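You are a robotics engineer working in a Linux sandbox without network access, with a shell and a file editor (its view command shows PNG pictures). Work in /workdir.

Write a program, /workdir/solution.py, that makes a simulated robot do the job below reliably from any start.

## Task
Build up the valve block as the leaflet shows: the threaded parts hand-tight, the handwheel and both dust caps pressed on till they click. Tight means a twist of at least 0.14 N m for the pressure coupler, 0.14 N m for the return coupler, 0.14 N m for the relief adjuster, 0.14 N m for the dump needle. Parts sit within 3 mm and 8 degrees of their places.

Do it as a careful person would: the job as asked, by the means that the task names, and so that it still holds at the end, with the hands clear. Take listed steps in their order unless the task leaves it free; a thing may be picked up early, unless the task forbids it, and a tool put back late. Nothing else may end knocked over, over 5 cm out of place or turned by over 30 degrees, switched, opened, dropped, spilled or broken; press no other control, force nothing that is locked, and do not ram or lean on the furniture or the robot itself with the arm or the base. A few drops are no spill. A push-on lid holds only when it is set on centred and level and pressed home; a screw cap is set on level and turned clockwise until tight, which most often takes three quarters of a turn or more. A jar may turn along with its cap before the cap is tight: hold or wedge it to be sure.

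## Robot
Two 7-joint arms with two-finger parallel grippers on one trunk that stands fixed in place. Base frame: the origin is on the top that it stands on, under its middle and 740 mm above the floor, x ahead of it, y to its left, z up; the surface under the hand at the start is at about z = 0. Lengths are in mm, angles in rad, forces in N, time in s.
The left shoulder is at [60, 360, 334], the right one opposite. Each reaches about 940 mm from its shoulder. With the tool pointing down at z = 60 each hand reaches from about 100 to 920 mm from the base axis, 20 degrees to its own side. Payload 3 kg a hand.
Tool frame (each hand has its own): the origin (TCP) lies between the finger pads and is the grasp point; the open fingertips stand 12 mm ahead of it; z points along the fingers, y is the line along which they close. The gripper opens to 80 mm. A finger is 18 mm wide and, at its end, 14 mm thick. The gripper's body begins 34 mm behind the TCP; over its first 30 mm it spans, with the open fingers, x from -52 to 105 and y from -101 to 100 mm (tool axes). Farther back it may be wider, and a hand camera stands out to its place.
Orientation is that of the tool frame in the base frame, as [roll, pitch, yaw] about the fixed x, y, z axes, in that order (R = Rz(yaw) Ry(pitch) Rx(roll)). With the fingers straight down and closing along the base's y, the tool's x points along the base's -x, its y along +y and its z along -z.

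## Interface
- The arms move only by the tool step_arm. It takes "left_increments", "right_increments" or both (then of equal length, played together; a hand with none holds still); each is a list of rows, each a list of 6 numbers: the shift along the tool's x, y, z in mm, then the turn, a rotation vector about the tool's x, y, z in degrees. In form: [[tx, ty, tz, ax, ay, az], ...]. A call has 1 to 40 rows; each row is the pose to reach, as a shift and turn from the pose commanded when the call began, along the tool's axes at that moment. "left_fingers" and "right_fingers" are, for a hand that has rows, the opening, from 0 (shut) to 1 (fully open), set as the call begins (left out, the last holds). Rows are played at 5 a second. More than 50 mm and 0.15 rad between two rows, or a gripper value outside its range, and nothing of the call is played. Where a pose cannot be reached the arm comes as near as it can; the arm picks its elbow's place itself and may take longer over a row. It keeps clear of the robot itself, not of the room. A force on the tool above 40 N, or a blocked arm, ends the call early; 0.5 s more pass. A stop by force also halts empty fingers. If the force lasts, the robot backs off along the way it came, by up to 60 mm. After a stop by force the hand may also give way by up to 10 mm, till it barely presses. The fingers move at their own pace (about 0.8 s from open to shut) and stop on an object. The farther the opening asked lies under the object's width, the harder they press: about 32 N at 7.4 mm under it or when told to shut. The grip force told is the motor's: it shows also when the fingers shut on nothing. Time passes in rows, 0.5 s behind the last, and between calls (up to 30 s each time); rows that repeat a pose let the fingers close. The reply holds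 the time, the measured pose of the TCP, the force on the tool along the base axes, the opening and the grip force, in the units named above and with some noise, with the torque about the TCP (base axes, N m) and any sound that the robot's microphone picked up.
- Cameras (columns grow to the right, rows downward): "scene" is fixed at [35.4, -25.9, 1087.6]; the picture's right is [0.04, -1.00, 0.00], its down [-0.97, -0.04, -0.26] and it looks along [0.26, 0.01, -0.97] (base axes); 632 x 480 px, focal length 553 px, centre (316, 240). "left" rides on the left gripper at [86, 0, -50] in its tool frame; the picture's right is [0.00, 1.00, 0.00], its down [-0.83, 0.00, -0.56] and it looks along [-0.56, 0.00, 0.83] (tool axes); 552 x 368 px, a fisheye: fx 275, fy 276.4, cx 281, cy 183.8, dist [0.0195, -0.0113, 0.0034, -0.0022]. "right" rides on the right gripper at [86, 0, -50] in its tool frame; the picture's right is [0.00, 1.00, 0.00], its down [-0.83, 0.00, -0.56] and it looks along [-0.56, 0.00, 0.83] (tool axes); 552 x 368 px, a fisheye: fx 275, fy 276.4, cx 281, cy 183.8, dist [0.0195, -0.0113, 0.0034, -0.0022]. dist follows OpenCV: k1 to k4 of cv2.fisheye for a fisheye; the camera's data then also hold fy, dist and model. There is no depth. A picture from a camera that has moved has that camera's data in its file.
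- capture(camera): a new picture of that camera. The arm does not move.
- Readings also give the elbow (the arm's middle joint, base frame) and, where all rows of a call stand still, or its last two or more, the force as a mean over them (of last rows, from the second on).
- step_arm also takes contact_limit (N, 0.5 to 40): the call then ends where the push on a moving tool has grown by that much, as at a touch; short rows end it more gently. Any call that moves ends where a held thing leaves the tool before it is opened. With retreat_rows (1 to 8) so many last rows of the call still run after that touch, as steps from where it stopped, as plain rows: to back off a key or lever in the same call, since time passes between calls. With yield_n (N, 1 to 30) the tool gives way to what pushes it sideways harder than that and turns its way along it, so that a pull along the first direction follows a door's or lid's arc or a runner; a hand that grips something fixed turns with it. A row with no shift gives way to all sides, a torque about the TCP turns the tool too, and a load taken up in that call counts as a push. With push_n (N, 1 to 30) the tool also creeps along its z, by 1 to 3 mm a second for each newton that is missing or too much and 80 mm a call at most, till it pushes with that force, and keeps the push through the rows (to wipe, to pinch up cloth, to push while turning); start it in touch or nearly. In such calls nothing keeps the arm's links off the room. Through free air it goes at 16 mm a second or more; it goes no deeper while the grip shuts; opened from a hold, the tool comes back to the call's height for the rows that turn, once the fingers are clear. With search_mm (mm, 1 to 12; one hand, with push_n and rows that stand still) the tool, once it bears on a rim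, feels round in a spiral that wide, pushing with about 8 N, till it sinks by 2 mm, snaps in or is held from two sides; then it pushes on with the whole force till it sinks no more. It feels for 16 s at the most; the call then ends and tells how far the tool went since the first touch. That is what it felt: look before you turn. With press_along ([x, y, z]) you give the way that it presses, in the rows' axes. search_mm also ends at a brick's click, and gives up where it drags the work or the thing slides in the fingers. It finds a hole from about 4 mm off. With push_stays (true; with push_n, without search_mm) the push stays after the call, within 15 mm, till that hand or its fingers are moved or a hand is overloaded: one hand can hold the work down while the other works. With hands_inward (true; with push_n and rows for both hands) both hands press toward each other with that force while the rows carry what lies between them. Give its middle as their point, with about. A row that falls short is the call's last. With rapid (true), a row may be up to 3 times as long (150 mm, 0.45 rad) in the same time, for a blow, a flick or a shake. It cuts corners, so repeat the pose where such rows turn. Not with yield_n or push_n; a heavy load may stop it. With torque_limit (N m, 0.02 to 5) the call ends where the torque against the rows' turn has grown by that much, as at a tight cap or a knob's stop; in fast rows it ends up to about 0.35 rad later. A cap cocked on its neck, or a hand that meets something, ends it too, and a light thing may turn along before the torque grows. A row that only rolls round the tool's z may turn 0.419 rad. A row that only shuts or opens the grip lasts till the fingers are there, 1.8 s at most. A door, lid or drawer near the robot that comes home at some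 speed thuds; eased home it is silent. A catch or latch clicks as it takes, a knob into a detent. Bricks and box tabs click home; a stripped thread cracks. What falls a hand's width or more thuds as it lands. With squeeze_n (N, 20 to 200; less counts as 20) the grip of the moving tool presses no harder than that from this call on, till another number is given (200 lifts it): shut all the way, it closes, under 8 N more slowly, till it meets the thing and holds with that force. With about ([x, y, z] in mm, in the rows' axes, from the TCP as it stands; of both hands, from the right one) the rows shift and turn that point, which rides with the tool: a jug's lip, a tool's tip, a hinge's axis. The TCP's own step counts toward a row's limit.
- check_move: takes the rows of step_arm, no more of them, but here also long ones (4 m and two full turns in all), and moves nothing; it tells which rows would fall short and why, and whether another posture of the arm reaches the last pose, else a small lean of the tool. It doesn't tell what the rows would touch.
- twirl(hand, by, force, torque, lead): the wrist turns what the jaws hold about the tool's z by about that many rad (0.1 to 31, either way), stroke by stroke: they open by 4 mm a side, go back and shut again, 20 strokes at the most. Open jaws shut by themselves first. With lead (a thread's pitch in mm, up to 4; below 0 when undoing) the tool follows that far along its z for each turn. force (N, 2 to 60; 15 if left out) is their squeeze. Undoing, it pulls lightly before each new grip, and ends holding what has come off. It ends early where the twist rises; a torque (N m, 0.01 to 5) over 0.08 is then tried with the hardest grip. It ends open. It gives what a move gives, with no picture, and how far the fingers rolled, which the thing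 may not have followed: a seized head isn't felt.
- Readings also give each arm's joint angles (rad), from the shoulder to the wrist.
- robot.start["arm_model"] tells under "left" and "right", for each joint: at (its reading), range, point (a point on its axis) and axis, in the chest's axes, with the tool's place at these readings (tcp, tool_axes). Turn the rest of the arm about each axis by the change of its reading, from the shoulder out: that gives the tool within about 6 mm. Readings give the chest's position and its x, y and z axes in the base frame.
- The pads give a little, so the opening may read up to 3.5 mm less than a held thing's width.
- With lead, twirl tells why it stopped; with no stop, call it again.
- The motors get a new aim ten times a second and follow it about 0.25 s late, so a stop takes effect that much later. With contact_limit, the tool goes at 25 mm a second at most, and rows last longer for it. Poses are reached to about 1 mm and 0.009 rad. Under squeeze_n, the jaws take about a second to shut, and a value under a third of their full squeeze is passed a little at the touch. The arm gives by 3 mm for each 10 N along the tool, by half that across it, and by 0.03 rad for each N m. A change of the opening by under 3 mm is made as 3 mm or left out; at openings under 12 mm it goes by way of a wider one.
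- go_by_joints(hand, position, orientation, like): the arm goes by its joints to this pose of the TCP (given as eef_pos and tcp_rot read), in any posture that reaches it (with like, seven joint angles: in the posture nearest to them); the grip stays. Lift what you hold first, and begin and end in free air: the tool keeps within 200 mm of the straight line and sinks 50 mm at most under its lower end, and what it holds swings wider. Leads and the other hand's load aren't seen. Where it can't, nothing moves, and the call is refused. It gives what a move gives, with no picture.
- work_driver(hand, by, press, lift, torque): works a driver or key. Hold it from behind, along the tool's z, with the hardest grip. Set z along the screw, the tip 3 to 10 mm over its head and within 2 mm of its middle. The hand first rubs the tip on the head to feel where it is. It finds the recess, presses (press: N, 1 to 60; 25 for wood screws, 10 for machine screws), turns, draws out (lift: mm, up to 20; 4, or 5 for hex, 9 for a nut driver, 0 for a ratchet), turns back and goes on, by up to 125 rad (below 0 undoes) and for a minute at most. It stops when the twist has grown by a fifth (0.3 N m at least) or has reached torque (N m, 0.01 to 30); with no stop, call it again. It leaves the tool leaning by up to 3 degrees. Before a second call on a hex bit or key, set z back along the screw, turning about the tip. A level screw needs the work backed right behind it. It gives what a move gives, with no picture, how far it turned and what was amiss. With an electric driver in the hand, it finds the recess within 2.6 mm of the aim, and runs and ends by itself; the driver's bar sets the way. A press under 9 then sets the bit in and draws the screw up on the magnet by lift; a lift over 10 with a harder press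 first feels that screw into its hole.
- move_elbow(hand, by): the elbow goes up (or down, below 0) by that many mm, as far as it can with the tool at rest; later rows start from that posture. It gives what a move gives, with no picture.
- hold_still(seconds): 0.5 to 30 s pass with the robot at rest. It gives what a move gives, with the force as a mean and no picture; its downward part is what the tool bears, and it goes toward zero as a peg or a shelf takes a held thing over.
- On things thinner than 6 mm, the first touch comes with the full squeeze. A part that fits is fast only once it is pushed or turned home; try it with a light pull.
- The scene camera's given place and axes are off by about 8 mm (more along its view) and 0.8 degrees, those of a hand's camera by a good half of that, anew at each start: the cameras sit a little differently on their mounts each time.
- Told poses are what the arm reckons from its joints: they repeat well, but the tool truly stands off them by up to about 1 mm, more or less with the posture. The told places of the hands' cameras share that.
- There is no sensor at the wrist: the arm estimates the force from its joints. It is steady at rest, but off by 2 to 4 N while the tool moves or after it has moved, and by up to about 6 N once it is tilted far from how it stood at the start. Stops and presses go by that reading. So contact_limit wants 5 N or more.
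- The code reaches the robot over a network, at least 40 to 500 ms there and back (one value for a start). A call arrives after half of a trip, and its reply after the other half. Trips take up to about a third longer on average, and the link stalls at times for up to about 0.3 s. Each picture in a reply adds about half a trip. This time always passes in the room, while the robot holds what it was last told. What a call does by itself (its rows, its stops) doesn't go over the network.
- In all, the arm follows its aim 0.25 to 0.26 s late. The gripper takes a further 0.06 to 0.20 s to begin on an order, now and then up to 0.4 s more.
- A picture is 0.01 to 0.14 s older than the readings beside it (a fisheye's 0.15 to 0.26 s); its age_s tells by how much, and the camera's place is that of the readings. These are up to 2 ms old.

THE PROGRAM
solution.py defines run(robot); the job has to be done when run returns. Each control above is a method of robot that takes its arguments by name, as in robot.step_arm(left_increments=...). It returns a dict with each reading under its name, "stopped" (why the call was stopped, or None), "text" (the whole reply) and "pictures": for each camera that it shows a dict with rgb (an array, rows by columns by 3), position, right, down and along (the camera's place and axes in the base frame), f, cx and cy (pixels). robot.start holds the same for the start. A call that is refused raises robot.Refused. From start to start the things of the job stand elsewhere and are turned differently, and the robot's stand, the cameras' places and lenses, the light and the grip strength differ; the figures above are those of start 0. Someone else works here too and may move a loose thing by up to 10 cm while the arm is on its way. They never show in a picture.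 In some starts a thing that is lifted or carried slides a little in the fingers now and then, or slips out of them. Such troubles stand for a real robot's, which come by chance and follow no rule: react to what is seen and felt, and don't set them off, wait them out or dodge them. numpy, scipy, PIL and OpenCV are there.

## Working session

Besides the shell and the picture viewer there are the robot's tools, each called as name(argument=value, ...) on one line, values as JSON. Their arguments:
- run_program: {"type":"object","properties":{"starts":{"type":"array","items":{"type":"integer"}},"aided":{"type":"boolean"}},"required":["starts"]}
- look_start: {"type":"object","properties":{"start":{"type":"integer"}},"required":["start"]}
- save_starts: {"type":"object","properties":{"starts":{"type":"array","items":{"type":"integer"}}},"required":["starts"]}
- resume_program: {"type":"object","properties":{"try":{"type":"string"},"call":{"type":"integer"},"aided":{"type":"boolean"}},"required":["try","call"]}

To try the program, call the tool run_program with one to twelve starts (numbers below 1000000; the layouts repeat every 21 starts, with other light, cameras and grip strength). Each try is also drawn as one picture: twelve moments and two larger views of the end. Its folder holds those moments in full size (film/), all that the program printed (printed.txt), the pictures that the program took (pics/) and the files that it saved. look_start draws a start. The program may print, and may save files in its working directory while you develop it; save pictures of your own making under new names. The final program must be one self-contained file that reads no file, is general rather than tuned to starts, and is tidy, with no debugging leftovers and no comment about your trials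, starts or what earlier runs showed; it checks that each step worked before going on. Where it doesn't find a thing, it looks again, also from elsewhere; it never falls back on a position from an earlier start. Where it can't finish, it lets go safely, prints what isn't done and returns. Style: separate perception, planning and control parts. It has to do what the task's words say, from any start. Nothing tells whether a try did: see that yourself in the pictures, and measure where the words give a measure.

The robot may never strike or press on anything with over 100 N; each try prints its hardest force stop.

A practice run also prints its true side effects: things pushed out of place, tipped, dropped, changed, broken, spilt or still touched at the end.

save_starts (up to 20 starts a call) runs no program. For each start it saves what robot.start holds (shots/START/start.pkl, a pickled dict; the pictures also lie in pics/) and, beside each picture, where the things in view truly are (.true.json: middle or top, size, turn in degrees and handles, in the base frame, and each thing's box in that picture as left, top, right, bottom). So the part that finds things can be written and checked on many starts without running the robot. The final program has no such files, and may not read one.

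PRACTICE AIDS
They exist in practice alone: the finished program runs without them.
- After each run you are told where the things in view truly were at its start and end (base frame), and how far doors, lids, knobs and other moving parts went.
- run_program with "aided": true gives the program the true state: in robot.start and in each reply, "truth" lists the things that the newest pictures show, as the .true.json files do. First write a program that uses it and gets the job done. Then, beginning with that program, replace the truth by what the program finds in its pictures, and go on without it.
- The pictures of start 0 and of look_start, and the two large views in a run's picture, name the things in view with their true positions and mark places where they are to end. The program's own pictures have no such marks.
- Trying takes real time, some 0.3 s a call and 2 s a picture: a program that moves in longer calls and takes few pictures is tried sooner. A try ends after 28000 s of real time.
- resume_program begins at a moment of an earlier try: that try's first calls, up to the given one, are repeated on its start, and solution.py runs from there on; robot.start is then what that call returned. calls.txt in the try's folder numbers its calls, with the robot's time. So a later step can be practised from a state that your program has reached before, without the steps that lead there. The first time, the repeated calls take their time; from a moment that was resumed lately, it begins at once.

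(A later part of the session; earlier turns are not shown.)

```bash
cd /workdir && ls runs/018_start0 | head -20 && grep -E "=====|inspect|confirm|HELD|LOWERED|GAUGE|BLOCKED|PRINT|pick|survey|block" runs/018_start0/log.txt | cut -c1-230 | head -150
```

```text
calls.txt
film
film.png
log.txt
meta.pkl
pics
printed.txt
solution.py
   81.7 #58 block [289.8 -80.    0. ] leaflet [484.5 -49.1   0. ]
  162.7 #123 survey missing [] [('return dust cap', [399.0, -244.0, 12.0], 0, 0.87), ('pressure dust cap', [145.0, -214.0, 9.0], 0, 0.87), ('relief spring', [234.0, -189.0, 26.0], 0, 0.79), ('relief adjuster', [212.0, -445.0, 19.0
  162.7 #123 ===== check poppet at P
  183.5 #130 inspect check poppet c[436.6 180.8  21. ] tilt0.0 m0.43 s564 ERR[-0.4 -0.2  0. ] ttilt0
  183.5 #130 pick left pitch 0 w7.0 o24.0 cost 0.0 0.3 cpu 21
  189.2 #134 confirm check poppet c[436.9 180.8  21. ] tilt0.0 m0.42 s826 ERR[-0.2 -0.1 -0. ] ttilt0
  192.6 #137 LOWERED short -0.1 miss [-0.6  0.   0.1]
  200.4 #144 HELD left check poppet c[317.5 -44.   99.4] tilt0.2 m0.00 s0 ERR[-1.1  0.4 -0.4] ttilt0 pitch 0 drift [-0.   0.1  0.1] yaw 45
  205.8 #147 LOWERED short -0.1 miss [-0.2 -0.1  0.1]
  208.3 #149 ===== check poppet at P
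  224.7 #160 GAUGE check poppet at P 30.1 home 30 true ([30.0, 72.0], 0, [0.2, 0.0])
  224.7 #160 ===== check poppet at T
  237.2 #169 inspect check poppet c[423.8 314.   21. ] tilt0.0 m0.46 s577 ERR[-0.2 -0.   0. ] ttilt0
  237.2 #169 pick left pitch 0 w7.0 o24.0 cost 0.0 0.9 cpu 24
  242.5 #173 confirm check poppet c[423.8 314.   21. ] tilt0.0 m0.47 s887 ERR[-0.2  0.  -0. ] ttilt0
  245.9 #176 LOWERED short 0.3 miss [-0.2  0.1 -0.3]
  251.3 #179 PRINT check poppet at T: the part slipped out of the fingers
  252.9 #180 ===== check poppet at T
  278.7 #203 inspect check poppet c[497.3 185.5   6. ] tilt97.0 m0.46 s743 ERR[ 0.3 -0.5  0. ] ttilt97
  278.7 #203 pick left pitch 15 w7.0 o24.0 cost 0.6 1.5 cpu 44
  301.6 #208 confirm check poppet c[497.3 185.5   6. ] tilt97.0 m0.39 s890 ERR[-0.5 -0.3  0.1] ttilt97
  304.8 #211 LOWERED short -0.0 miss [-0.  -0.7  0. ]
  318.7 #218 LOWERED short 0.5 miss [-0.4  0.3 -0.4]
  329.3 #227 inspect check poppet c[539.8 303.6   6. ] tilt97.0 m0.44 s706 ERR[-0.2 -0.4  0. ] ttilt97
  329.3 #227 pick right pitch 15 w7.0 o24.0 cost 0.3 2.4 cpu 54
  350.7 #234 confirm check poppet c[538.9 304.2   6. ] tilt97.0 m0.45 s991 ERR[ 0.9  0.6 -0.3] ttilt97
  354.1 #237 LOWERED short 0.1 miss [-0.3  0.4 -0.1]
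  366.2 #245 HELD right check poppet c[ 318.1 -115.7   99.1] tilt0.0 m0.00 s0 ERR[-1.  -1.  -0.3] ttilt0 pitch 82 drift [-0.3 -0.6 -0.6] yaw 105
  371.8 #248 LOWERED short -0.7 miss [-0.6 -0.3  0.3]
  374.7 #250 ===== check poppet at T
  398.7 #263 GAUGE check poppet at T 30.4 home 30 true ([30.0, 72.0], 0, [0.2, 0.0])
  398.7 #263 ===== relief poppet at RELIEF
  407.1 #271 inspect relief poppet c[189.4  76.   21. ] tilt0.0 m0.64 s916 ERR[-0.6 -0.   0. ] ttilt0
  407.1 #271 pick right pitch 0 w9.0 o26.4 cost 0.0 1.3 cpu 58
  420.8 #278 confirm relief poppet c[189.1  76.   21. ] tilt0.0 m0.68 s1499 ERR[ 0.2  0.9 -0. ] ttilt0
  424.9 #281 LOWERED short 0.1 miss [-0.4  0.  -0.1]
  431.8 #287 HELD right relief poppet c[261.5 -44.   99.2] tilt0.1 m0.00 s0 ERR[ 0.4  0.3 -0.2] ttilt0 pitch 0 drift [0.4 0.2 0.2] yaw -135
  437.4 #290 LOWERED short 0.2 miss [ 0.1 -0.  -0.2]
  439.7 #292 ===== relief poppet at RELIEF
  459.1 #304 GAUGE relief poppet at RELIEF 30.1 home 30 true ([30.0, 72.0], 0, [0.2, 0.0])
  459.1 #304 ===== check spring at P
  473.2 #313 inspect check spring c[161.  -33.6  16. ] tilt0.0 m0.54 s654 ERR[-0.  -0.6  0. ] ttilt0
  473.2 #313 pick right pitch 0 w13.6 o31.6 cost 0.0 1.6 cpu 61
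  479.0 #317 confirm check spring c[161.  -33.6  16. ] tilt0.0 m0.55 s1061 ERR[-0.3  0.5 -0. ] ttilt0
  482.5 #320 LOWERED short -0.5 miss [-0.5  0.1  0.5]
  490.0 #326 HELD right check spring c[317.1 -43.8 106.1] tilt0.2 m0.00 s0 ERR[-0.8 -0.4  0.9] ttilt0 pitch 0 drift [-0.3 -0.1 -0. ] yaw 15
  495.8 #329 LOWERED short -0.8 miss [0.4 0.5 0.8]
  498.5 #331 ===== check spring at P
  514.2 #342 GAUGE check spring at P 41.9 home 42 true ([42.0, 74.0], 0, [0.2, 1.0])
  514.2 #342 ===== check spring at T
  534.1 #353 inspect check spring c[391.  258.4  16. ] tilt0.0 m0.55 s765 ERR[-0.  -0.6  0. ] ttilt0
  534.1 #353 pick left pitch 0 w13.6 o31.6 cost 0.0 1.3 cpu 64
  541.0 #358 confirm check spring c[391.  258.7  16. ] tilt0.0 m0.55 s1188 ERR[ 0.2 -0.2 -0. ] ttilt0
  544.4 #361 LOWERED short 0.1 miss [ 0.7 -0.3 -0.1]
  553.8 #367 HELD left check spring c[ 317.4 -116.2  105.8] tilt0.2 m0.00 s0 ERR[ 0.6 -0.   0.2] ttilt0 pitch 0 drift [0.3 0.1 0.1] yaw -165
  559.6 #370 LOWERED short -0.1 miss [ 0.4 -0.3  0.1]
  561.9 #372 ===== check spring at T
  577.9 #383 GAUGE check spring at T 42.5 home 42 true ([42.0, 74.0], 0, [0.2, 1.0])
  577.9 #383 ===== relief spring at RELIEF
  590.7 #393 inspect relief spring c[ 234.2 -189.2   26. ] tilt0.0 m0.79 s1200 ERR[-0.8 -0.2  0. ] ttilt0
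  590.7 #393 pick left pitch 0 w16.6 o35.1 cost 0.0 0.7 cpu 66
  595.5 #397 confirm relief spring c[ 234.2 -189.2   26. ] tilt0.0 m0.80 s1867 ERR[-0.8 -0.2  0. ] ttilt0
  599.0 #400 LOWERED short -0.4 miss [0.  0.1 0.4]
  606.0 #406 HELD left relief spring c[261.6 -44.  106.3] tilt0.1 m0.00 s0 ERR[-0.3 -0.3  0.7] ttilt0 pitch 0 drift [0.3 0.2 0.1] yaw 45
  611.8 #409 LOWERED short -0.6 miss [ 0.2 -0.1  0.6]
  614.3 #411 ===== relief spring at RELIEF
  630.2 #422 GAUGE relief spring at RELIEF 42.3 home 42 true ([42.0, 74.0], 0, [0.2, 0.0])
  630.2 #422 ===== pressure coupler at P
  644.1 #431 inspect pressure coupler c[ 330.6 -433.6   33. ] tilt0.0 m0.63 s2746 ERR[-0.4  0.4  0. ] ttilt0
  644.1 #431 pick right pitch 15 w30.0 o50.5 cost 1.0 1.3 cpu 69
  649.8 #435 confirm pressure coupler c[ 330.6 -433.6   33. ] tilt0.0 m0.62 s4085 ERR[0.4 0.4 0.1] ttilt0
  653.8 #438 LOWERED short 0.4 miss [-0.1 -0.3 -0.4]
  661.4 #444 HELD right pressure coupler c[317.8 -43.9 125.6] tilt0.0 m0.00 s0 ERR[ 0.2  0.2 -0.6] ttilt0 pitch 15 drift [ 0.2  0.4 -0.1] yaw -120
  667.1 #447 LOWERED short 1.2 miss [ 0.5 -0.  -1.1]
  669.7 #449 ===== pressure coupler at P
  813.3 #481 GAUGE pressure coupler at P 50.3 home 50.5 true ([51.0, 116.0], 0, [0.2, 0.0])
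  813.3 #481 ===== return coupler at T
  826.6 #491 inspect return coupler c[ 361.8 -493.6   28. ] tilt0.0 m0.41 s1478 ERR[-0.2  0.4  0. ] ttilt0
  826.6 #491 pick right pitch 0 w24.0 o43.6 cost 1.0 1.5 cpu 73
  831.0 #495 confirm return coupler c[ 362.1 -493.9   28. ] tilt0.0 m0.40 s2182 ERR[-0.1  0.1 -0. ] ttilt0
  835.5 #498 LOWERED short 0.1 miss [-0.3 -1.1 -0.1]
  843.5 #504 HELD right return coupler c[ 318.  -116.1  120. ] tilt0.1 m0.00 s0 ERR[-0.7  0.7  0. ] ttilt0 pitch 0 drift [0.2 0.2 0.1] yaw -135
  849.1 #507 LOWERED short 1.0 miss [-0.3  0.  -1. ]
  851.7 #509 ===== return coupler at T
 1004.7 #546 GAUGE return coupler at T 50.6 home 50.5 true ([51.0, 106.0], 0, [0.2, 0.0])
 1004.7 #546 ===== relief adjuster at RELIEF
 1023.2 #556 inspect relief adjuster c[ 211.4 -446.    19. ] tilt0.0 m0.62 s1341 ERR[-0.6 -0.   0. ] ttilt0
 1023.2 #556 pick right pitch 35 w32.0 o52.8 cost 2.3 2.1 cpu 79
 1036.9 #562 confirm relief adjuster c[ 211.7 -446.    19. ] tilt0.0 m0.67 s2462 ERR[ 0.2 -0.1  0.2] ttilt0
 1040.4 #565 LOWERED short 0.4 miss [ 0.3  1.1 -0.4]
 1049.8 #572 HELD right relief adjuster c[261.6 -44.4 111.5] tilt0.2 m0.00 s0 ERR[ 0.4  0.6 -0.3] ttilt1 pitch 35 drift [-0.2  0.  -0.1] yaw -60
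 1055.2 #575 LOWERED short 2.4 miss [ 1.1  0.  -2.1]
 1062.5 #579 LOWERED short 1.2 miss [ 0.8  1.1 -0.9]
 1065.2 #581 ===== relief adjuster at RELIEF
 1223.2 #619 GAUGE relief adjuster at RELIEF 50.6 home 51 true ([51.0, 88.0], 0, [0.2, 0.0])
 1223.2 #619 ===== dump needle at DUMP
 1238.0 #629 inspect dump needle c[ 479.4 -334.    28. ] tilt0.0 m0.46 s1271 ERR[-0.6  1.   0. ] ttilt0
 1238.0 #629 pick right pitch 0 w24.0 o43.6 cost 1.0 0.9 cpu 81
 1243.9 #634 confirm dump needle c[ 479.4 -333.7   28. ] tilt0.0 m0.47 s1972 ERR[-0.5  1.3  0. ] ttilt0
 1248.0 #637 LOWERED short 0.4 miss [-0.2 -0.6 -0.4]
 1260.5 #645 HELD right dump needle c[ 261.5 -115.9  106.1] tilt0.2 m0.00 s0 ERR[-1.5 -0.1 -0.1] ttilt0 pitch 0 drift [-0.1  0.3 -0.1] yaw 0
 1265.4 #648 LOWERED short 1.6 miss [-0.1 -0.3 -1.6]
 1268.8 #650 ===== dump needle at DUMP
 1491.4 #710 GAUGE dump needle at DUMP 42.5 home 42 true ([42.0, 98.0], 0, [0.2, 0.0])
 1491.4 #710 ===== dump handwheel at DUMP
 1511.6 #721 inspect dump handwheel c[268.6 310.8   8.5] tilt0.0 m0.84 s3241 ERR[-0.4 -0.2 -0.5] ttilt0
 1511.6 #721 pick right pitch 15 w40.0 o62.0 cost 1.0 2.1 cpu 84
 1517.5 #725 confirm dump handwheel c[268.3 311.1   8.5] tilt0.0 m0.75 s4242 ERR[-0.4  0.4  0.6] ttilt0
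 1520.6 #728 LOWERED short 0.2 miss [-0.2 -0.  -0.2]
 1531.2 #735 HELD right dump handwheel c[ 262.  -115.7  124.6] tilt0.2 m0.00 s0 ERR[-0.  -0.3 -0.6] ttilt0 pitch 15 drift [-0.2 -0.  -0.1] yaw 30
 1535.6 #738 LOWERED short -0.1 miss [-0.1  0.1  0.1]
 1537.9 #740 ===== dump handwheel at DUMP
 1561.2 #749 GAUGE dump handwheel at DUMP 86.9 home 86 true ([86.0, 103.0], 0, [0.2, 0.0])
 1561.2 #749 ===== pressure dust cap at P
 1573.7 #759 inspect pressure dust cap c[ 145.8 -214.     9. ] tilt0.0 m0.86 s2139 ERR[-0.2 -1.   0. ] ttilt0
 1573.7 #759 pick left pitch 15 w30.4 o51.0 cost 1.0 2.9 cpu 87
 1583.6 #765 PRINT pressure dust cap at P: the pressure dust cap is no longer where it was
 1583.6 #765 ===== pressure dust cap at P
 1599.5 #778 BLOCKED left the robot refused: it found no way there; nothing moved [0.99, 0.4, 0.16, 1.97, -0.34, 0.68, -2.25] [0.97, 0.75, 0.31, 1.5, -0.08, 1.07, -2.38]
 1615.2 #786 BLOCKED left the robot refused: it found no way there; nothing moved [2.01, 0.27, -0.57, 2.41, 0.4, 0.47, 0.1] [2.24, 0.35, -0.69, 2.31, 0.54, 0.41, -0.43]
 1617.0 #787 BLOCKED left the robot refused: it found no way there; nothing moved [1.6, 0.16, -0.09, 2.41, 0.08, 0.5, 0.39] [1.19, 0.04, 0.39, 2.42, -0.23, 0.51, 0.65]
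 1620.9 #790 inspect pressure dust cap c[ 107.8 -265.2    9. ] tilt0.0 m0.76 s610 ERR[ 0.8 -0.2  0. ] ttilt0
 1620.9 #790 PRINT pressure dust cap at P: found no way to take the pressure dust cap
 1620.9 #790 ===== pressure dust cap at P
 1629.1 #793 BLOCKED left the robot refused: it found no way there; nothing moved [1.59, 0.16, -0.08, 2.41, 0.07, 0.5, 0.39] [1.72, 0.29, -0.16, 2.35, 0.13, 0.3, -0.08]
 1641.5 #805 inspect pressure dust cap c[ 106.6 -265.6    9. ] tilt0.0 m0.86 s2282 ERR[-0.4 -0.6  0. ] ttilt0
 1641.5 #805 PRINT pressure dust cap at P: found no way to take the pressure dust cap
 1641.5 #805 ===== pressure dust cap at P
 1651.1 #811 inspect pressure dust cap c[ 107. -266.    9.] tilt0.0 m0.85 s1812 ERR[-0. -1.  0.] ttilt0
 1651.1 #811 PRINT pressure dust cap at P: found no way to take the pressure dust cap
 1651.1 #811 ===== pressure dust cap at P
 1651.1 #811 BLOCKED left the robot refused: it found no way there; nothing moved [1.12, 0.29, 0.39, 2.37, -0.39, 0.32, 0.42] [1.61, 0.31, 0.04, 2.22, -0.3, 0.46, 0.9]
 1664.6 #818 BLOCKED left the robot refused: it found no way there; nothing moved [1.54, 0.09, -0.0, 2.35, 0.04, 0.58, -0.01] [2.25, 0.14, -0.61, 2.29, -0.11, 0.58, 0.82]
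 1664.6 #818 inspect pressure dust cap c[ 107. -266.    9.] tilt0.0 m0.84 s1549 ERR[-0. -1.  0.] ttilt0
 1664.6 #818 PRINT pressure dust cap at P: found no way to take the pressure dust cap
 1664.6 #818 ===== pressure dust cap at P
 1678.8 #826 inspect pressure dust cap c[ 107. -266.    9.] tilt0.0 m0.84 s1789 ERR[-0. -1.  0.] ttilt0
 1678.8 #826 PRINT pressure dust cap at P: found no way to take the pressure dust cap
 1678.8 #826 ===== pressure dust cap at P
 1694.4 #834 inspect pressure dust cap c[ 106.6 -266.     9. ] tilt0.0 m0.85 s1841 ERR[-0.4 -1.   0. ] ttilt0
 1694.4 #834 PRINT pressure dust cap at P: found no way to take the pressure dust cap
 1694.4 #834 ===== pressure dust cap at P
 1707.2 #840 inspect pressure dust cap c[ 107.  -266.4    9. ] tilt0.0 m0.84 s1757 ERR[-0.  -1.4  0. ] ttilt0
 1707.2 #840 PRINT pressure dust cap at P: found no way to take the pressure dust cap
 1707.2 #840 PRINT Stopped: gave up on the pressure dust cap at P.
 1716.8 #842 PRINT Not done: pressure dust cap at P, return dust cap at T.
 1716.8 #842 PRINT cpu 124 mem 272
```

View /workdir/runs/018_start0/film.png

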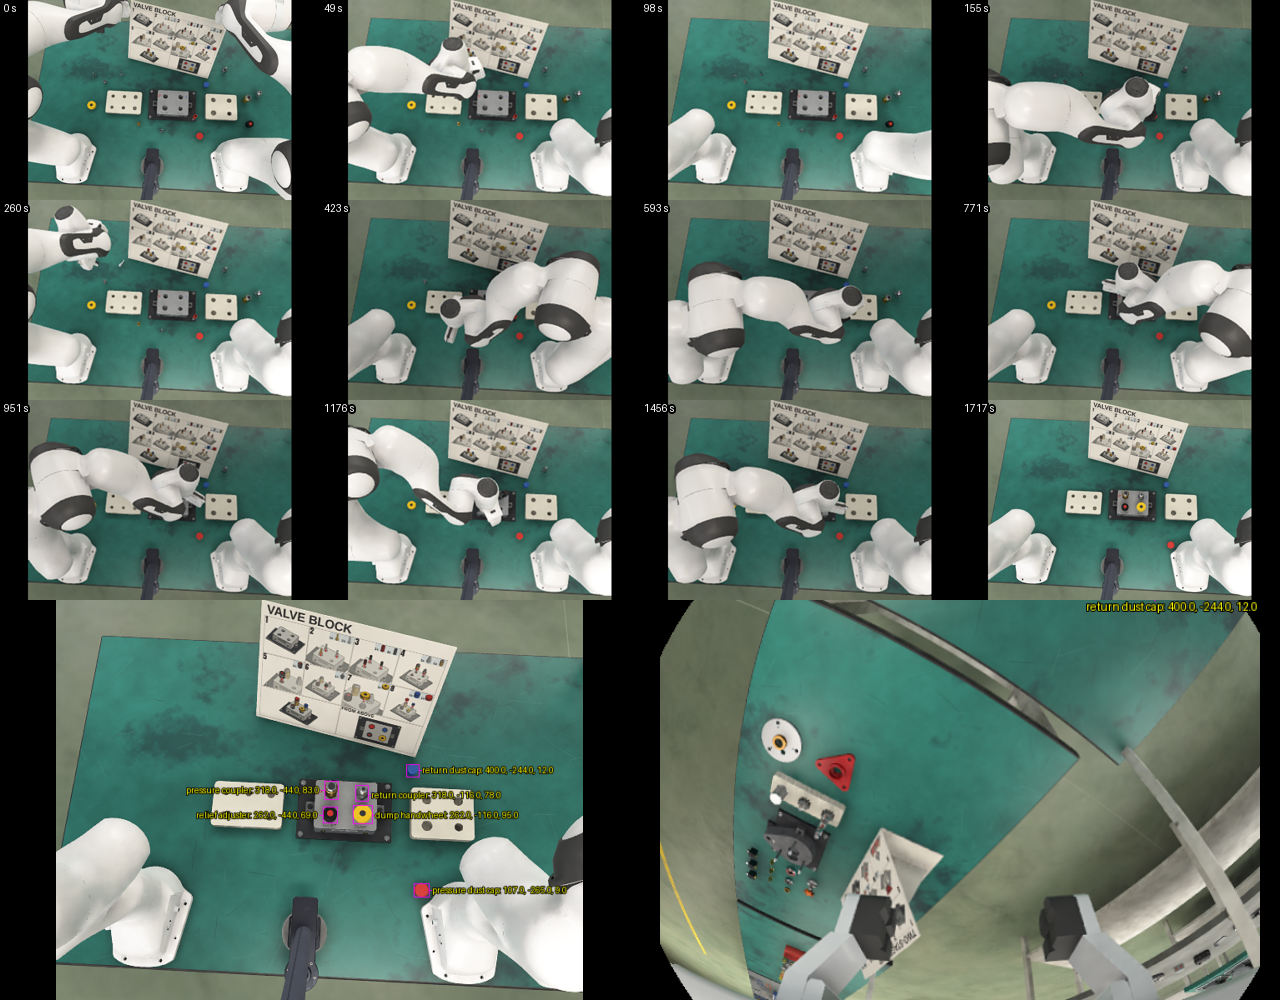

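```bash
cd /workdir && awk '$1>655 && $1<815' runs/018_start0/log.txt | cut -c1-260; echo; awk '$1>1530 && $1<1563' runs/018_start0/log.txt | cut -c1-260
```

```text
  657.3 #440     step_arm right [ 351.9 -433.6  127.4] yaw-180 w 29.2 F [-0.1, 0.2, -3.3] M [-0.14, 0.12, 0.05]   
  657.3 #440 insert
  660.3 #442     step_arm right [317.7 -43.8 138.4] yaw-120 w 29.2 F [-0.7, 0.2, -3.4] M [-0.1, 0.08, 0.11]   
  661.4 #444 HELD right pressure coupler c[317.8 -43.9 125.6] tilt0.0 m0.00 s0 ERR[ 0.2  0.2 -0.6] ttilt0 pitch 15 drift [ 0.2  0.4 -0.1] yaw -120
  662.3 #445     step_arm right [318.1 -43.9 133.1] yaw-120 w 29.2 F [0.7, 0.4, -2.0] M [-0.17, 0.16, 0.05]   
  663.1 #446     step_arm right [316.8 -44.1 126.5] yaw-120 w 29.2 F [0.9, -0.4, -2.2] M [-0.07, 0.2, -0.04]   
  667.1 #447     step_arm right [317.3 -44.2 103.3] yaw-120 w 29.2 F [0.6, 0.9, -4.6] M [-0.28, 0.22, 0.12]  stopped in row 17 (right hand): contact 
  667.1 #447 LOWERED short 1.2 miss [ 0.5 -0.  -1.1]
  668.1 #448     step_arm right [317.4 -44.1 103.3] yaw-120 w 43.4 F [0.0, -0.4, -0.9] M [-0.28, 0.22, 0.12]   
  669.7 #449     step_arm right [317.9 -44.1 152.2] yaw-120 w 43.4 F [-0.1, 0.0, -1.4] M [-0.24, 0.21, 0.01]   
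  669.7 #449 ===== pressure coupler at P
  669.7 #449 screw
  674.9 #451     step_arm right [318.  -44.2 102.5] yaw-70 w 43.4 F [1.0, 1.5, -0.4] M [-0.24, 0.3, -0.02]   
  682.9 #452     twirl right [316.5 -43.9 102.5] yaw170 w 45.3 F [1.1, -1.1, -3.4] M [-0.01, 0.09, 0.12] {'fingers rolled': 2.094, 'strokes': 2}  
  684.7 #453     step_arm right [316.8 -43.2 102.3] yaw-69 w 45.3 F [0.8, 1.0, -1.1] M [-0.19, 0.2, 0.01]   
  692.7 #454     twirl right [318.1 -44.3 101.5] yaw170 w 44.9 F [0.8, 0.9, -0.8] M [-0.05, 0.09, 0.09] {'fingers rolled': 2.094, 'strokes': 2}  
  694.5 #455     step_arm right [317.9 -44.3 101.3] yaw-70 w 44.9 F [1.7, -0.1, -0.9] M [-0.11, 0.21, 0.08]   
  702.6 #456     twirl right [317.  -43.9 101.7] yaw170 w 45.3 F [0.0, 0.6, -1.5] M [-0.04, 0.03, 0.14] {'fingers rolled': 2.094, 'strokes': 2}  
  704.4 #457     step_arm right [317.4 -44.2 101.4] yaw-70 w 45.3 F [-0.8, -0.3, -1.9] M [0.08, 0.03, 0.03]   
  712.5 #458     twirl right [317.1 -44.1 101.2] yaw170 w 45.3 F [1.3, 0.2, -1.2] M [0.03, 0.14, -0.06] {'fingers rolled': 2.094, 'strokes': 2}  
  714.2 #459     step_arm right [317.4 -43.7 101.2] yaw-69 w 45.3 F [0.0, 1.2, -0.1] M [-0.06, 0.12, 0.18]   
  722.0 #460     twirl right [317.6 -44.  100.4] yaw170 w 44.9 F [0.8, -0.5, -2.4] M [-0.08, 0.02, 0.14] {'fingers rolled': 2.094, 'strokes': 2}  
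  723.8 #461     step_arm right [317.4 -43.9 100.2] yaw-70 w 44.9 F [1.5, -0.4, -1.1] M [0.01, 0.2, 0.06]   
  731.8 #462     twirl right [317.1 -44.2  99.7] yaw170 w 45.3 F [0.6, 0.2, -1.9] M [-0.06, 0.09, -0.01] {'fingers rolled': 2.094, 'strokes': 2}  
  733.6 #463     step_arm right [317.7 -44.  100.2] yaw-70 w 45.3 F [1.5, -0.6, -1.9] M [-0.16, 0.1, 0.05]   
  741.6 #464     twirl right [317.3 -44.   99.3] yaw170 w 45.3 F [1.0, 1.3, -0.5] M [-0.22, 0.06, -0.18] {'fingers rolled': 2.094, 'strokes': 2}  
  743.4 #465     step_arm right [317. -44.  99.] yaw-70 w 45.3 F [1.7, 0.3, -0.8] M [-0.1, 0.17, 0.0]   
  751.5 #466     twirl right [317.6 -44.2  98.3] yaw170 w 44.9 F [1.0, 0.1, -1.4] M [-0.12, 0.23, 0.06] {'fingers rolled': 2.094, 'strokes': 2}  
  753.2 #467     step_arm right [317.6 -44.3  98.3] yaw-69 w 44.9 F [-0.2, 0.0, -1.1] M [-0.08, -0.02, 0.0]   
  761.3 #468     twirl right [317.1 -43.9  99. ] yaw170 w 45.3 F [2.2, 0.6, -1.4] M [-0.24, 0.35, 0.11] {'fingers rolled': 2.094, 'strokes': 2}  
  763.3 #469     step_arm right [317.6 -43.4  99. ] yaw-70 w 45.3 F [2.5, -1.0, -2.1] M [-0.02, 0.19, 0.14]   
  771.1 #470     twirl right [317.7 -44.1  98.1] yaw170 w 45.3 F [0.8, 0.0, -1.6] M [-0.02, 0.12, 0.04] {'fingers rolled': 2.094, 'strokes': 2}  
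  773.0 #471     step_arm right [317.3 -44.   97.7] yaw-70 w 45.3 F [0.7, 0.8, 0.7] M [-0.04, 0.2, -0.06]   
  781.0 #472     twirl right [317.5 -44.1  97.1] yaw170 w 44.9 F [1.4, 0.2, -0.5] M [-0.04, 0.05, 0.02] {'fingers rolled': 2.094, 'strokes': 2}  
  783.0 #473     step_arm right [317.8 -44.1  97.4] yaw-70 w 44.9 F [2.6, 0.9, -1.9] M [-0.17, 0.42, -0.08]   
  798.8 #474     twirl right [317.2 -44.1  96.8] yaw169 w 45.1 F [1.7, -1.3, -1.0] M [0.15, 0.44, -0.16] {'fingers rolled': 1.449, 'strokes': 3} the twist at the wrist rose to the torque asked for 
  802.6 #475     step_arm right [317.  -44.  157.3] yaw-70 w 45.1 F [0.8, 0.3, -3.3] M [-0.23, 0.19, 0.01]   
  802.6 #475 gauge
  805.1 #477     step_arm right [317.7 -44.2 162.4] yaw-60 w 0.0 F [-0.1, 0.5, -0.8] M [-0.21, -0.03, -0.11]   
  810.9 #478     step_arm right [317.9 -44.2 128.3] yaw-60 w 0.0 F [0.9, 0.2, -0.4] M [-0.24, 0.16, -0.14]  stopped in row 26 (right hand): contact 
  812.2 #479     step_arm right [317.9 -44.8 162.3] yaw-60 w 0.0 F [-0.3, 0.8, -1.1] M [-0.23, 0.0, -0.06]   
  813.3 #481 GAUGE pressure coupler at P 50.3 home 50.5 true ([51.0, 116.0], 0, [0.2, 0.0])
  813.3 #481 ===== return coupler at T

 1530.2 #733     step_arm right [ 262.  -115.6  131.2] yaw30 w 38.5 F [-0.6, 0.7, -1.7] M [-0.22, 0.19, -0.01]   
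 1531.2 #735 HELD right dump handwheel c[ 262.  -115.7  124.6] tilt0.2 m0.00 s0 ERR[-0.  -0.3 -0.6] ttilt0 pitch 15 drift [-0.2 -0.  -0.1] yaw 30
 1532.1 #736     step_arm right [ 261.9 -115.7  126.6] yaw30 w 38.5 F [0.2, 0.6, -1.6] M [-0.21, 0.25, 0.06]   
 1532.8 #737     step_arm right [ 261.7 -116.6  118.5] yaw30 w 38.5 F [-1.1, 0.3, -0.2] M [-0.15, 0.17, 0.08]   
 1535.6 #738     step_arm right [ 261.6 -116.2  103.1] yaw30 w 38.5 F [0.6, 1.1, -0.9] M [-0.11, 0.27, -0.06]   
 1535.6 #738 LOWERED short -0.1 miss [-0.1  0.1  0.1]
 1536.6 #739     step_arm right [ 261.6 -116.2  103.1] yaw30 w 52.5 F [0.7, 1.0, -0.6] M [-0.08, 0.26, -0.07]   
 1537.9 #740     step_arm right [ 261.8 -116.5  135.5] yaw30 w 52.5 F [-0.5, 1.5, -1.1] M [-0.15, 0.39, 0.03]   
 1537.9 #740 ===== dump handwheel at DUMP
 1537.9 #740 gauge
 1548.0 #744     step_arm left [ 262.8 -115.8  148.6] yaw60 w 0.0 F [0.2, 0.1, 0.8] M [0.1, -0.06, -0.22]   
 1553.5 #745     step_arm left [ 262.8 -116.6  116.9] yaw60 w 0.0 F [1.3, -0.3, 2.5] M [0.13, 0.16, -0.11]  stopped in row 24 (left hand): contact 
 1558.7 #746     step_arm left [ 262.9 -116.4  115.9] yaw60 w 0.0 F [0.4, -0.8, 3.6] M [0.21, 0.15, -0.1] {'heard': 'snap'} stopped in row 24 (left hand): contact 
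 1560.1 #747     step_arm left [ 262.2 -115.9  148.7] yaw60 w 0.0 F [0.7, -0.2, 1.5] M [0.15, 0.05, -0.18]   
 1561.2 #749 GAUGE dump handwheel at DUMP 86.9 home 86 true ([86.0, 103.0], 0, [0.2, 0.0])
 1561.2 #749 ===== pressure dust cap at P
```

```bash
cd /workdir && grep -E "HELD|GAUGE|BLOCKED|PRINT|pick|rose" runs/018_start3/log.txt | awk '$1<1750' | cut -c1-200; awk '$1>1660 && $1<1725' runs/018_start3/log.txt | cut -c1-220
```

```text
  222.6 #141 pick left pitch 15 w7.0 o24.0 cost 1.0 0.8 cpu 24
  243.1 #154 HELD left check poppet c[ 318.6 -144.4   98.9] tilt0.0 m0.00 s0 ERR[ 0.3 -0.5 -1. ] ttilt0 pitch 15 drift [ 0.4 -0.  -0.2] yaw -75
  269.5 #170 GAUGE check poppet at P 30.4 home 30 true ([30.0, 72.0], 0, [-0.3, 0.3])
  282.3 #179 pick left pitch 15 w7.0 o24.0 cost 1.0 1.6 cpu 29
  303.5 #192 HELD left check poppet c[ 318.4 -216.3   98.7] tilt0.2 m0.00 s0 ERR[-0.2  0.5  0.3] ttilt0 pitch 15 drift [-0.1  0.7  0.2] yaw 60
  343.0 #216 GAUGE check poppet at T 30.3 home 30 true ([30.0, 72.0], 0, [-0.2, 0.3])
  362.2 #227 pick right pitch 15 w9.0 o26.4 cost 1.8 1.1 cpu 38
  392.5 #243 HELD right relief poppet c[ 262.4 -144.5   98.8] tilt0.3 m0.00 s0 ERR[ 0.7 -0.1  0. ] ttilt0 pitch 15 drift [ 0.  -0.3  0.1] yaw 45
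  427.3 #261 GAUGE relief poppet at RELIEF 30.5 home 30 true ([30.0, 72.0], 0, [-0.3, 0.2])
  438.9 #269 pick left pitch 15 w13.6 o31.6 cost 1.0 0.5 cpu 41
  456.6 #282 HELD left check spring c[ 318.1 -144.5  106.1] tilt0.2 m0.00 s0 ERR[ 0.2  0.5 -0.1] ttilt0 pitch 15 drift [-0.1  0.4 -0.2] yaw -15
  482.5 #298 GAUGE check spring at P 42.4 home 42 true ([42.0, 74.0], 0, [-0.3, 0.3])
  496.1 #307 pick left pitch 15 w13.6 o31.6 cost 1.0 1.0 cpu 46
  515.5 #320 HELD left check spring c[ 317.9 -216.5  105.7] tilt0.1 m0.00 s0 ERR[-0.6  0.   0.2] ttilt0 pitch 15 drift [0.1 0.4 0.1] yaw 75
  541.3 #336 GAUGE check spring at T 42.4 home 42 true ([42.0, 74.0], 0, [-0.2, 0.3])
  553.7 #344 pick left pitch 0 w16.6 o35.1 cost 0.0 1.5 cpu 48
  570.8 #357 HELD left relief spring c[ 262.1 -144.4  105.9] tilt0.3 m0.00 s0 ERR[ 1.6 -0.7  0.1] ttilt0 pitch 0 drift [0.3 0.  0. ] yaw -75
  596.0 #373 GAUGE relief spring at RELIEF 42.4 home 42 true ([42.0, 74.0], 0, [-0.3, 0.2])
  608.8 #382 pick left pitch 15 w30.0 o50.5 cost 1.0 1.9 cpu 51
  628.1 #395 HELD left pressure coupler c[ 317.8 -144.6  125.1] tilt0.1 m0.00 s0 ERR[-0.8  0.6  0.1] ttilt0 pitch 15 drift [-0.3  0.5 -0. ] yaw 105
  778.2 #427     twirl left [ 318.8 -144.6   96.4] yaw142 w 46.0 F [0.2, 2.7, 0.1] M [-0.07, -0.18, -0.03] {'fingers rolled': 0.035, 'strokes': 2} the twist at the wrist rose to the torque asked for 
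  791.5 #434 GAUGE pressure coupler at P 50.5 home 50.5 true ([51.0, 116.0], 0, [-0.3, 0.3])
  808.4 #444 pick right pitch 35 w24.0 o43.6 cost 4.8 3.0 cpu 59
  839.3 #461 HELD right return coupler c[ 317.9 -216.4  120. ] tilt0.2 m0.00 s0 ERR[-0.8  0.6 -0.5] ttilt0 pitch 35 drift [0.  0.3 0.1] yaw 180
  988.1 #494     twirl left [ 318.4 -216.4   90.1] yaw30 w 37.6 F [-1.2, 1.9, -0.5] M [-0.32, -0.27, 0.11] {'fingers rolled': 1.449, 'strokes': 3} the twist at the wrist rose to the torque asked for 
 1002.5 #501 GAUGE return coupler at T 50.5 home 50.5 true ([51.0, 106.0], 0, [-0.2, 0.3])
 1015.1 #510 pick left pitch 0 w32.0 o52.8 cost 0.0 0.6 cpu 62
 1022.2 #515 PRINT relief adjuster at RELIEF: the relief adjuster is no longer where it was
 1056.9 #540 pick left pitch 0 w32.0 o52.8 cost 0.0 0.7 cpu 65
 1072.7 #553 HELD left relief adjuster c[ 262.4 -144.2  111.2] tilt0.2 m0.00 s0 ERR[-1.1 -0.5 -0.2] ttilt1 pitch 0 drift [-0.5  0.1 -0. ] yaw 135
 1224.3 #586     twirl left [ 263.2 -143.8   86.1] yaw53 w 48.4 F [0.1, 1.5, -2.0] M [0.0, 0.01, 0.14] {'fingers rolled': 0.035, 'strokes': 2} the twist at the wrist rose to the torque asked for 
 1236.6 #593 GAUGE relief adjuster at RELIEF 50.7 home 51 true ([51.0, 88.0], 0, [-0.3, 0.2])
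 1251.7 #602 pick right pitch 35 w24.0 o43.6 cost 3.0 1.3 cpu 70
 1279.2 #617 HELD right dump needle c[ 261.8 -216.   106.1] tilt0.2 m0.00 s0 ERR[0.2 0.1 0. ] ttilt0 pitch 35 drift [-0.   0.5 -0. ] yaw -150
 1299.4 #627 BLOCKED left the robot refused: it found no way there; nothing moved [1.59, 0.48, -0.7, 1.89, 0.5, 0.96, 1.6] [1.98, 0.62, -0.79, 1.96, 0.6, 0.82, 1.89]
 1299.4 #627 BLOCKED left the robot refused: it found no way there; nothing moved [1.59, 0.48, -0.7, 1.89, 0.5, 0.96, 1.6] [1.96, 0.61, -0.77, 1.96, 0.58, 0.81, 1.73]
 1299.4 #627 BLOCKED left the robot refused: it found no way there; nothing moved [1.59, 0.48, -0.7, 1.89, 0.5, 0.96, 1.6] [1.89, 0.57, -0.69, 1.97, 0.51, 0.79, 1.77]
 1299.4 #627 BLOCKED left the robot refused: it found no way there; nothing moved [1.59, 0.48, -0.7, 1.89, 0.5, 0.96, 1.6] [1.88, 0.57, -0.69, 1.97, 0.5, 0.78, 1.78]
 1514.2 #678     twirl left [ 262.7 -216.5   78.2] yaw-146 w 37.8 F [-2.4, 2.7, -0.1] M [-0.17, -0.41, 0.13] {'fingers rolled': 0.297, 'strokes': 2} the twist at the wrist rose to the torque asked for
 1528.5 #685 GAUGE dump needle at DUMP 42.6 home 42 true ([42.0, 98.0], 0, [-0.2, 0.2])
 1539.3 #694 pick left pitch 0 w40.0 o62.0 cost 0.0 1.3 cpu 73
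 1557.5 #708 HELD left dump handwheel c[ 261.9 -216.6  124.3] tilt0.1 m0.00 s0 ERR[-0.1  1.1 -0.3] ttilt0 pitch 0 drift [-0.1  0.7 -0. ] yaw 60
 1581.6 #720 GAUGE dump handwheel at DUMP 86.8 home 86 true ([86.0, 103.0], 0, [-0.2, 0.2])
 1600.2 #731 pick right pitch 15 w30.4 o51.0 cost 1.0 1.8 cpu 76
 1619.7 #745 HELD right pressure dust cap c[ 318.3 -143.9  143.3] tilt0.2 m0.00 s0 ERR[-0.4 -0.4  0.8] ttilt0 pitch 15 drift [-0.2 -0.4  0. ] yaw 30
 1706.5 #802 GAUGE pressure dust cap at P 110.2 home 104 true ([110.0, 128.0], 0, [-0.3, 0.3])
 1706.5 #802 PRINT pressure dust cap at P: it stands 6 mm too high
 1719.0 #810 PRINT pressure dust cap at P: found no way to take the pressure dust cap
 1660.7 #775     step_arm right [ 316.  -144.1  137.9] yaw30 w 29.3 F [1.9, 1.5, 1.3] M [-0.36, 0.13, 0.09]   
 1664.0 #776     step_arm right [ 316.9 -144.3  124.2] yaw30 w 29.3 F [0.7, 2.3, 1.9] M [-0.29, 0.03, 0.17]  stopped in row 12 (right hand): contact 
 1664.0 #776 LOWERED short 3.2 miss [ 0.3  0.1 -3.4]
 1665.3 #777     step_arm right [ 314.8 -144.2  137. ] yaw30 w 29.3 F [0.5, 1.1, 1.4] M [-0.22, 0.01, -0.06]   
 1666.4 #778     step_arm right [ 319.4 -144.1  144.2] yaw30 w 29.3 F [-0.1, 0.6, 2.2] M [-0.14, -0.14, -0.21]   
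 1667.2 #779     step_arm right [ 319.8 -144.9  137.8] yaw30 w 29.3 F [1.9, 0.4, 0.8] M [-0.27, 0.09, 0.2]   
 1669.5 #780     step_arm right [ 319.7 -144.7  130. ] yaw30 w 29.3 F [0.3, 0.1, 4.3] M [-0.11, 0.11, 0.07]  stopped in row 8 (right hand): contact 
 1669.5 #780 LOWERED short 9.0 miss [-2.6 -0.2 -8.6]
 1670.5 #781     step_arm right [ 319.8 -144.9  137.8] yaw30 w 29.3 F [-0.1, 1.2, 1.1] M [-0.19, -0.12, -0.15]   
 1671.6 #782     step_arm right [ 316.3 -142.4  144.3] yaw30 w 29.3 F [0.4, 1.8, 1.2] M [-0.22, -0.03, -0.05]   
 1672.4 #783     step_arm right [ 316.5 -142.3  137.4] yaw30 w 29.3 F [0.5, 2.0, 2.5] M [-0.36, -0.08, 0.15]   
 1674.8 #784     step_arm right [ 316.8 -142.6  129.3] yaw30 w 29.3 F [1.0, 0.3, 1.9] M [-0.2, -0.14, 0.07]  stopped in row 9 (right hand): contact 
 1674.8 #784 LOWERED short 8.3 miss [-2.2  0.4 -8. ]
 1675.8 #785     step_arm right [ 316.1 -141.7  137.6] yaw30 w 29.3 F [0.2, 1.3, 1.0] M [-0.2, -0.2, -0.1]   
 1676.9 #786     step_arm right [ 317.7 -146.   144.4] yaw30 w 29.3 F [0.6, 2.2, 0.5] M [-0.29, 0.03, 0.0]   
 1677.7 #787     step_arm right [ 317.7 -146.3  137.6] yaw30 w 29.3 F [1.0, 2.0, 0.6] M [-0.41, 0.08, 0.11]   
 1680.3 #788     step_arm right [ 317.8 -145.1  128.3] yaw30 w 29.3 F [-1.1, 3.9, 0.5] M [-0.16, 0.0, 0.07]  stopped in row 10 (right hand): contact 
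 1680.3 #788 LOWERED short 7.3 miss [-1.5 -1.1 -7.1]
 1681.4 #789     step_arm right [ 317.6 -146.4  137.9] yaw30 w 29.3 F [-0.2, 1.0, 0.9] M [-0.25, -0.1, -0.08]   
 1682.3 #790     step_arm right [ 316.7 -142.5  145.2] yaw30 w 29.3 F [0.2, 2.4, 2.0] M [-0.29, -0.14, 0.01]   
 1683.1 #791     step_arm right [ 318.2 -143.   137.4] yaw30 w 29.3 F [0.9, 1.8, 2.1] M [-0.2, 0.01, 0.18]   
 1685.6 #792     step_arm right [ 317.8 -143.7  128.3] yaw30 w 29.3 F [0.8, 0.0, 0.6] M [-0.3, 0.06, 0.13]  stopped in row 9 (right hand): contact 
 1685.6 #792 LOWERED short 7.3 miss [-2.2  0.7 -6.9]
 1686.7 #793     step_arm right [ 317.8 -143.7  128.2] yaw30 w 43.3 F [1.3, 0.9, 0.5] M [-0.3, 0.06, 0.14]   
 1687.9 #794     step_arm right [ 317.5 -143.7  154.1] yaw30 w 43.3 F [0.5, 0.6, 0.0] M [-0.17, 0.0, -0.01]   
 1687.9 #794 ===== pressure dust cap at P
 1687.9 #794 gauge
 1698.9 #798     step_arm left [ 318.6 -144.8  167.5] yaw90 w 0.0 F [-1.8, 2.0, -0.8] M [-0.22, -0.08, 0.05]   
 1704.1 #799     step_arm left [ 318.2 -144.7  140.2] yaw90 w 0.0 F [-1.1, 0.7, -0.8] M [-0.01, -0.12, -0.01] {'heard': 'snap'} stopped in row 23 (left hand): contact 
 1705.3 #800     step_arm left [ 318.  -143.6  167.9] yaw90 w 0.0 F [-2.0, 1.7, -1.1] M [-0.24, -0.07, 0.04]   
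 1706.5 #802 GAUGE pressure dust cap at P 110.2 home 104 true ([110.0, 128.0], 0, [-0.3, 0.3])
 1706.5 #802 PRINT pressure dust cap at P: it stands 6 mm too high
 1706.5 #802 ===== pressure dust cap at P
 1713.9 #805     step_arm right [ 382.3 -159.6  196.4] yaw-179 w 80.1 F [1.1, -0.2, 0.1] M [-0.09, -0.05, 0.09]   
 1719.0 #810 perched pressure dust cap c[ 318.3 -144.3  119.2] tilt0.0 m0.85 s2137 ERR[ 0.3 -0.3  0.2] ttilt0
 1719.0 #810 PRINT pressure dust cap at P: found no way to take the pressure dust cap
 1719.0 #810 ===== pressure dust cap at P
```

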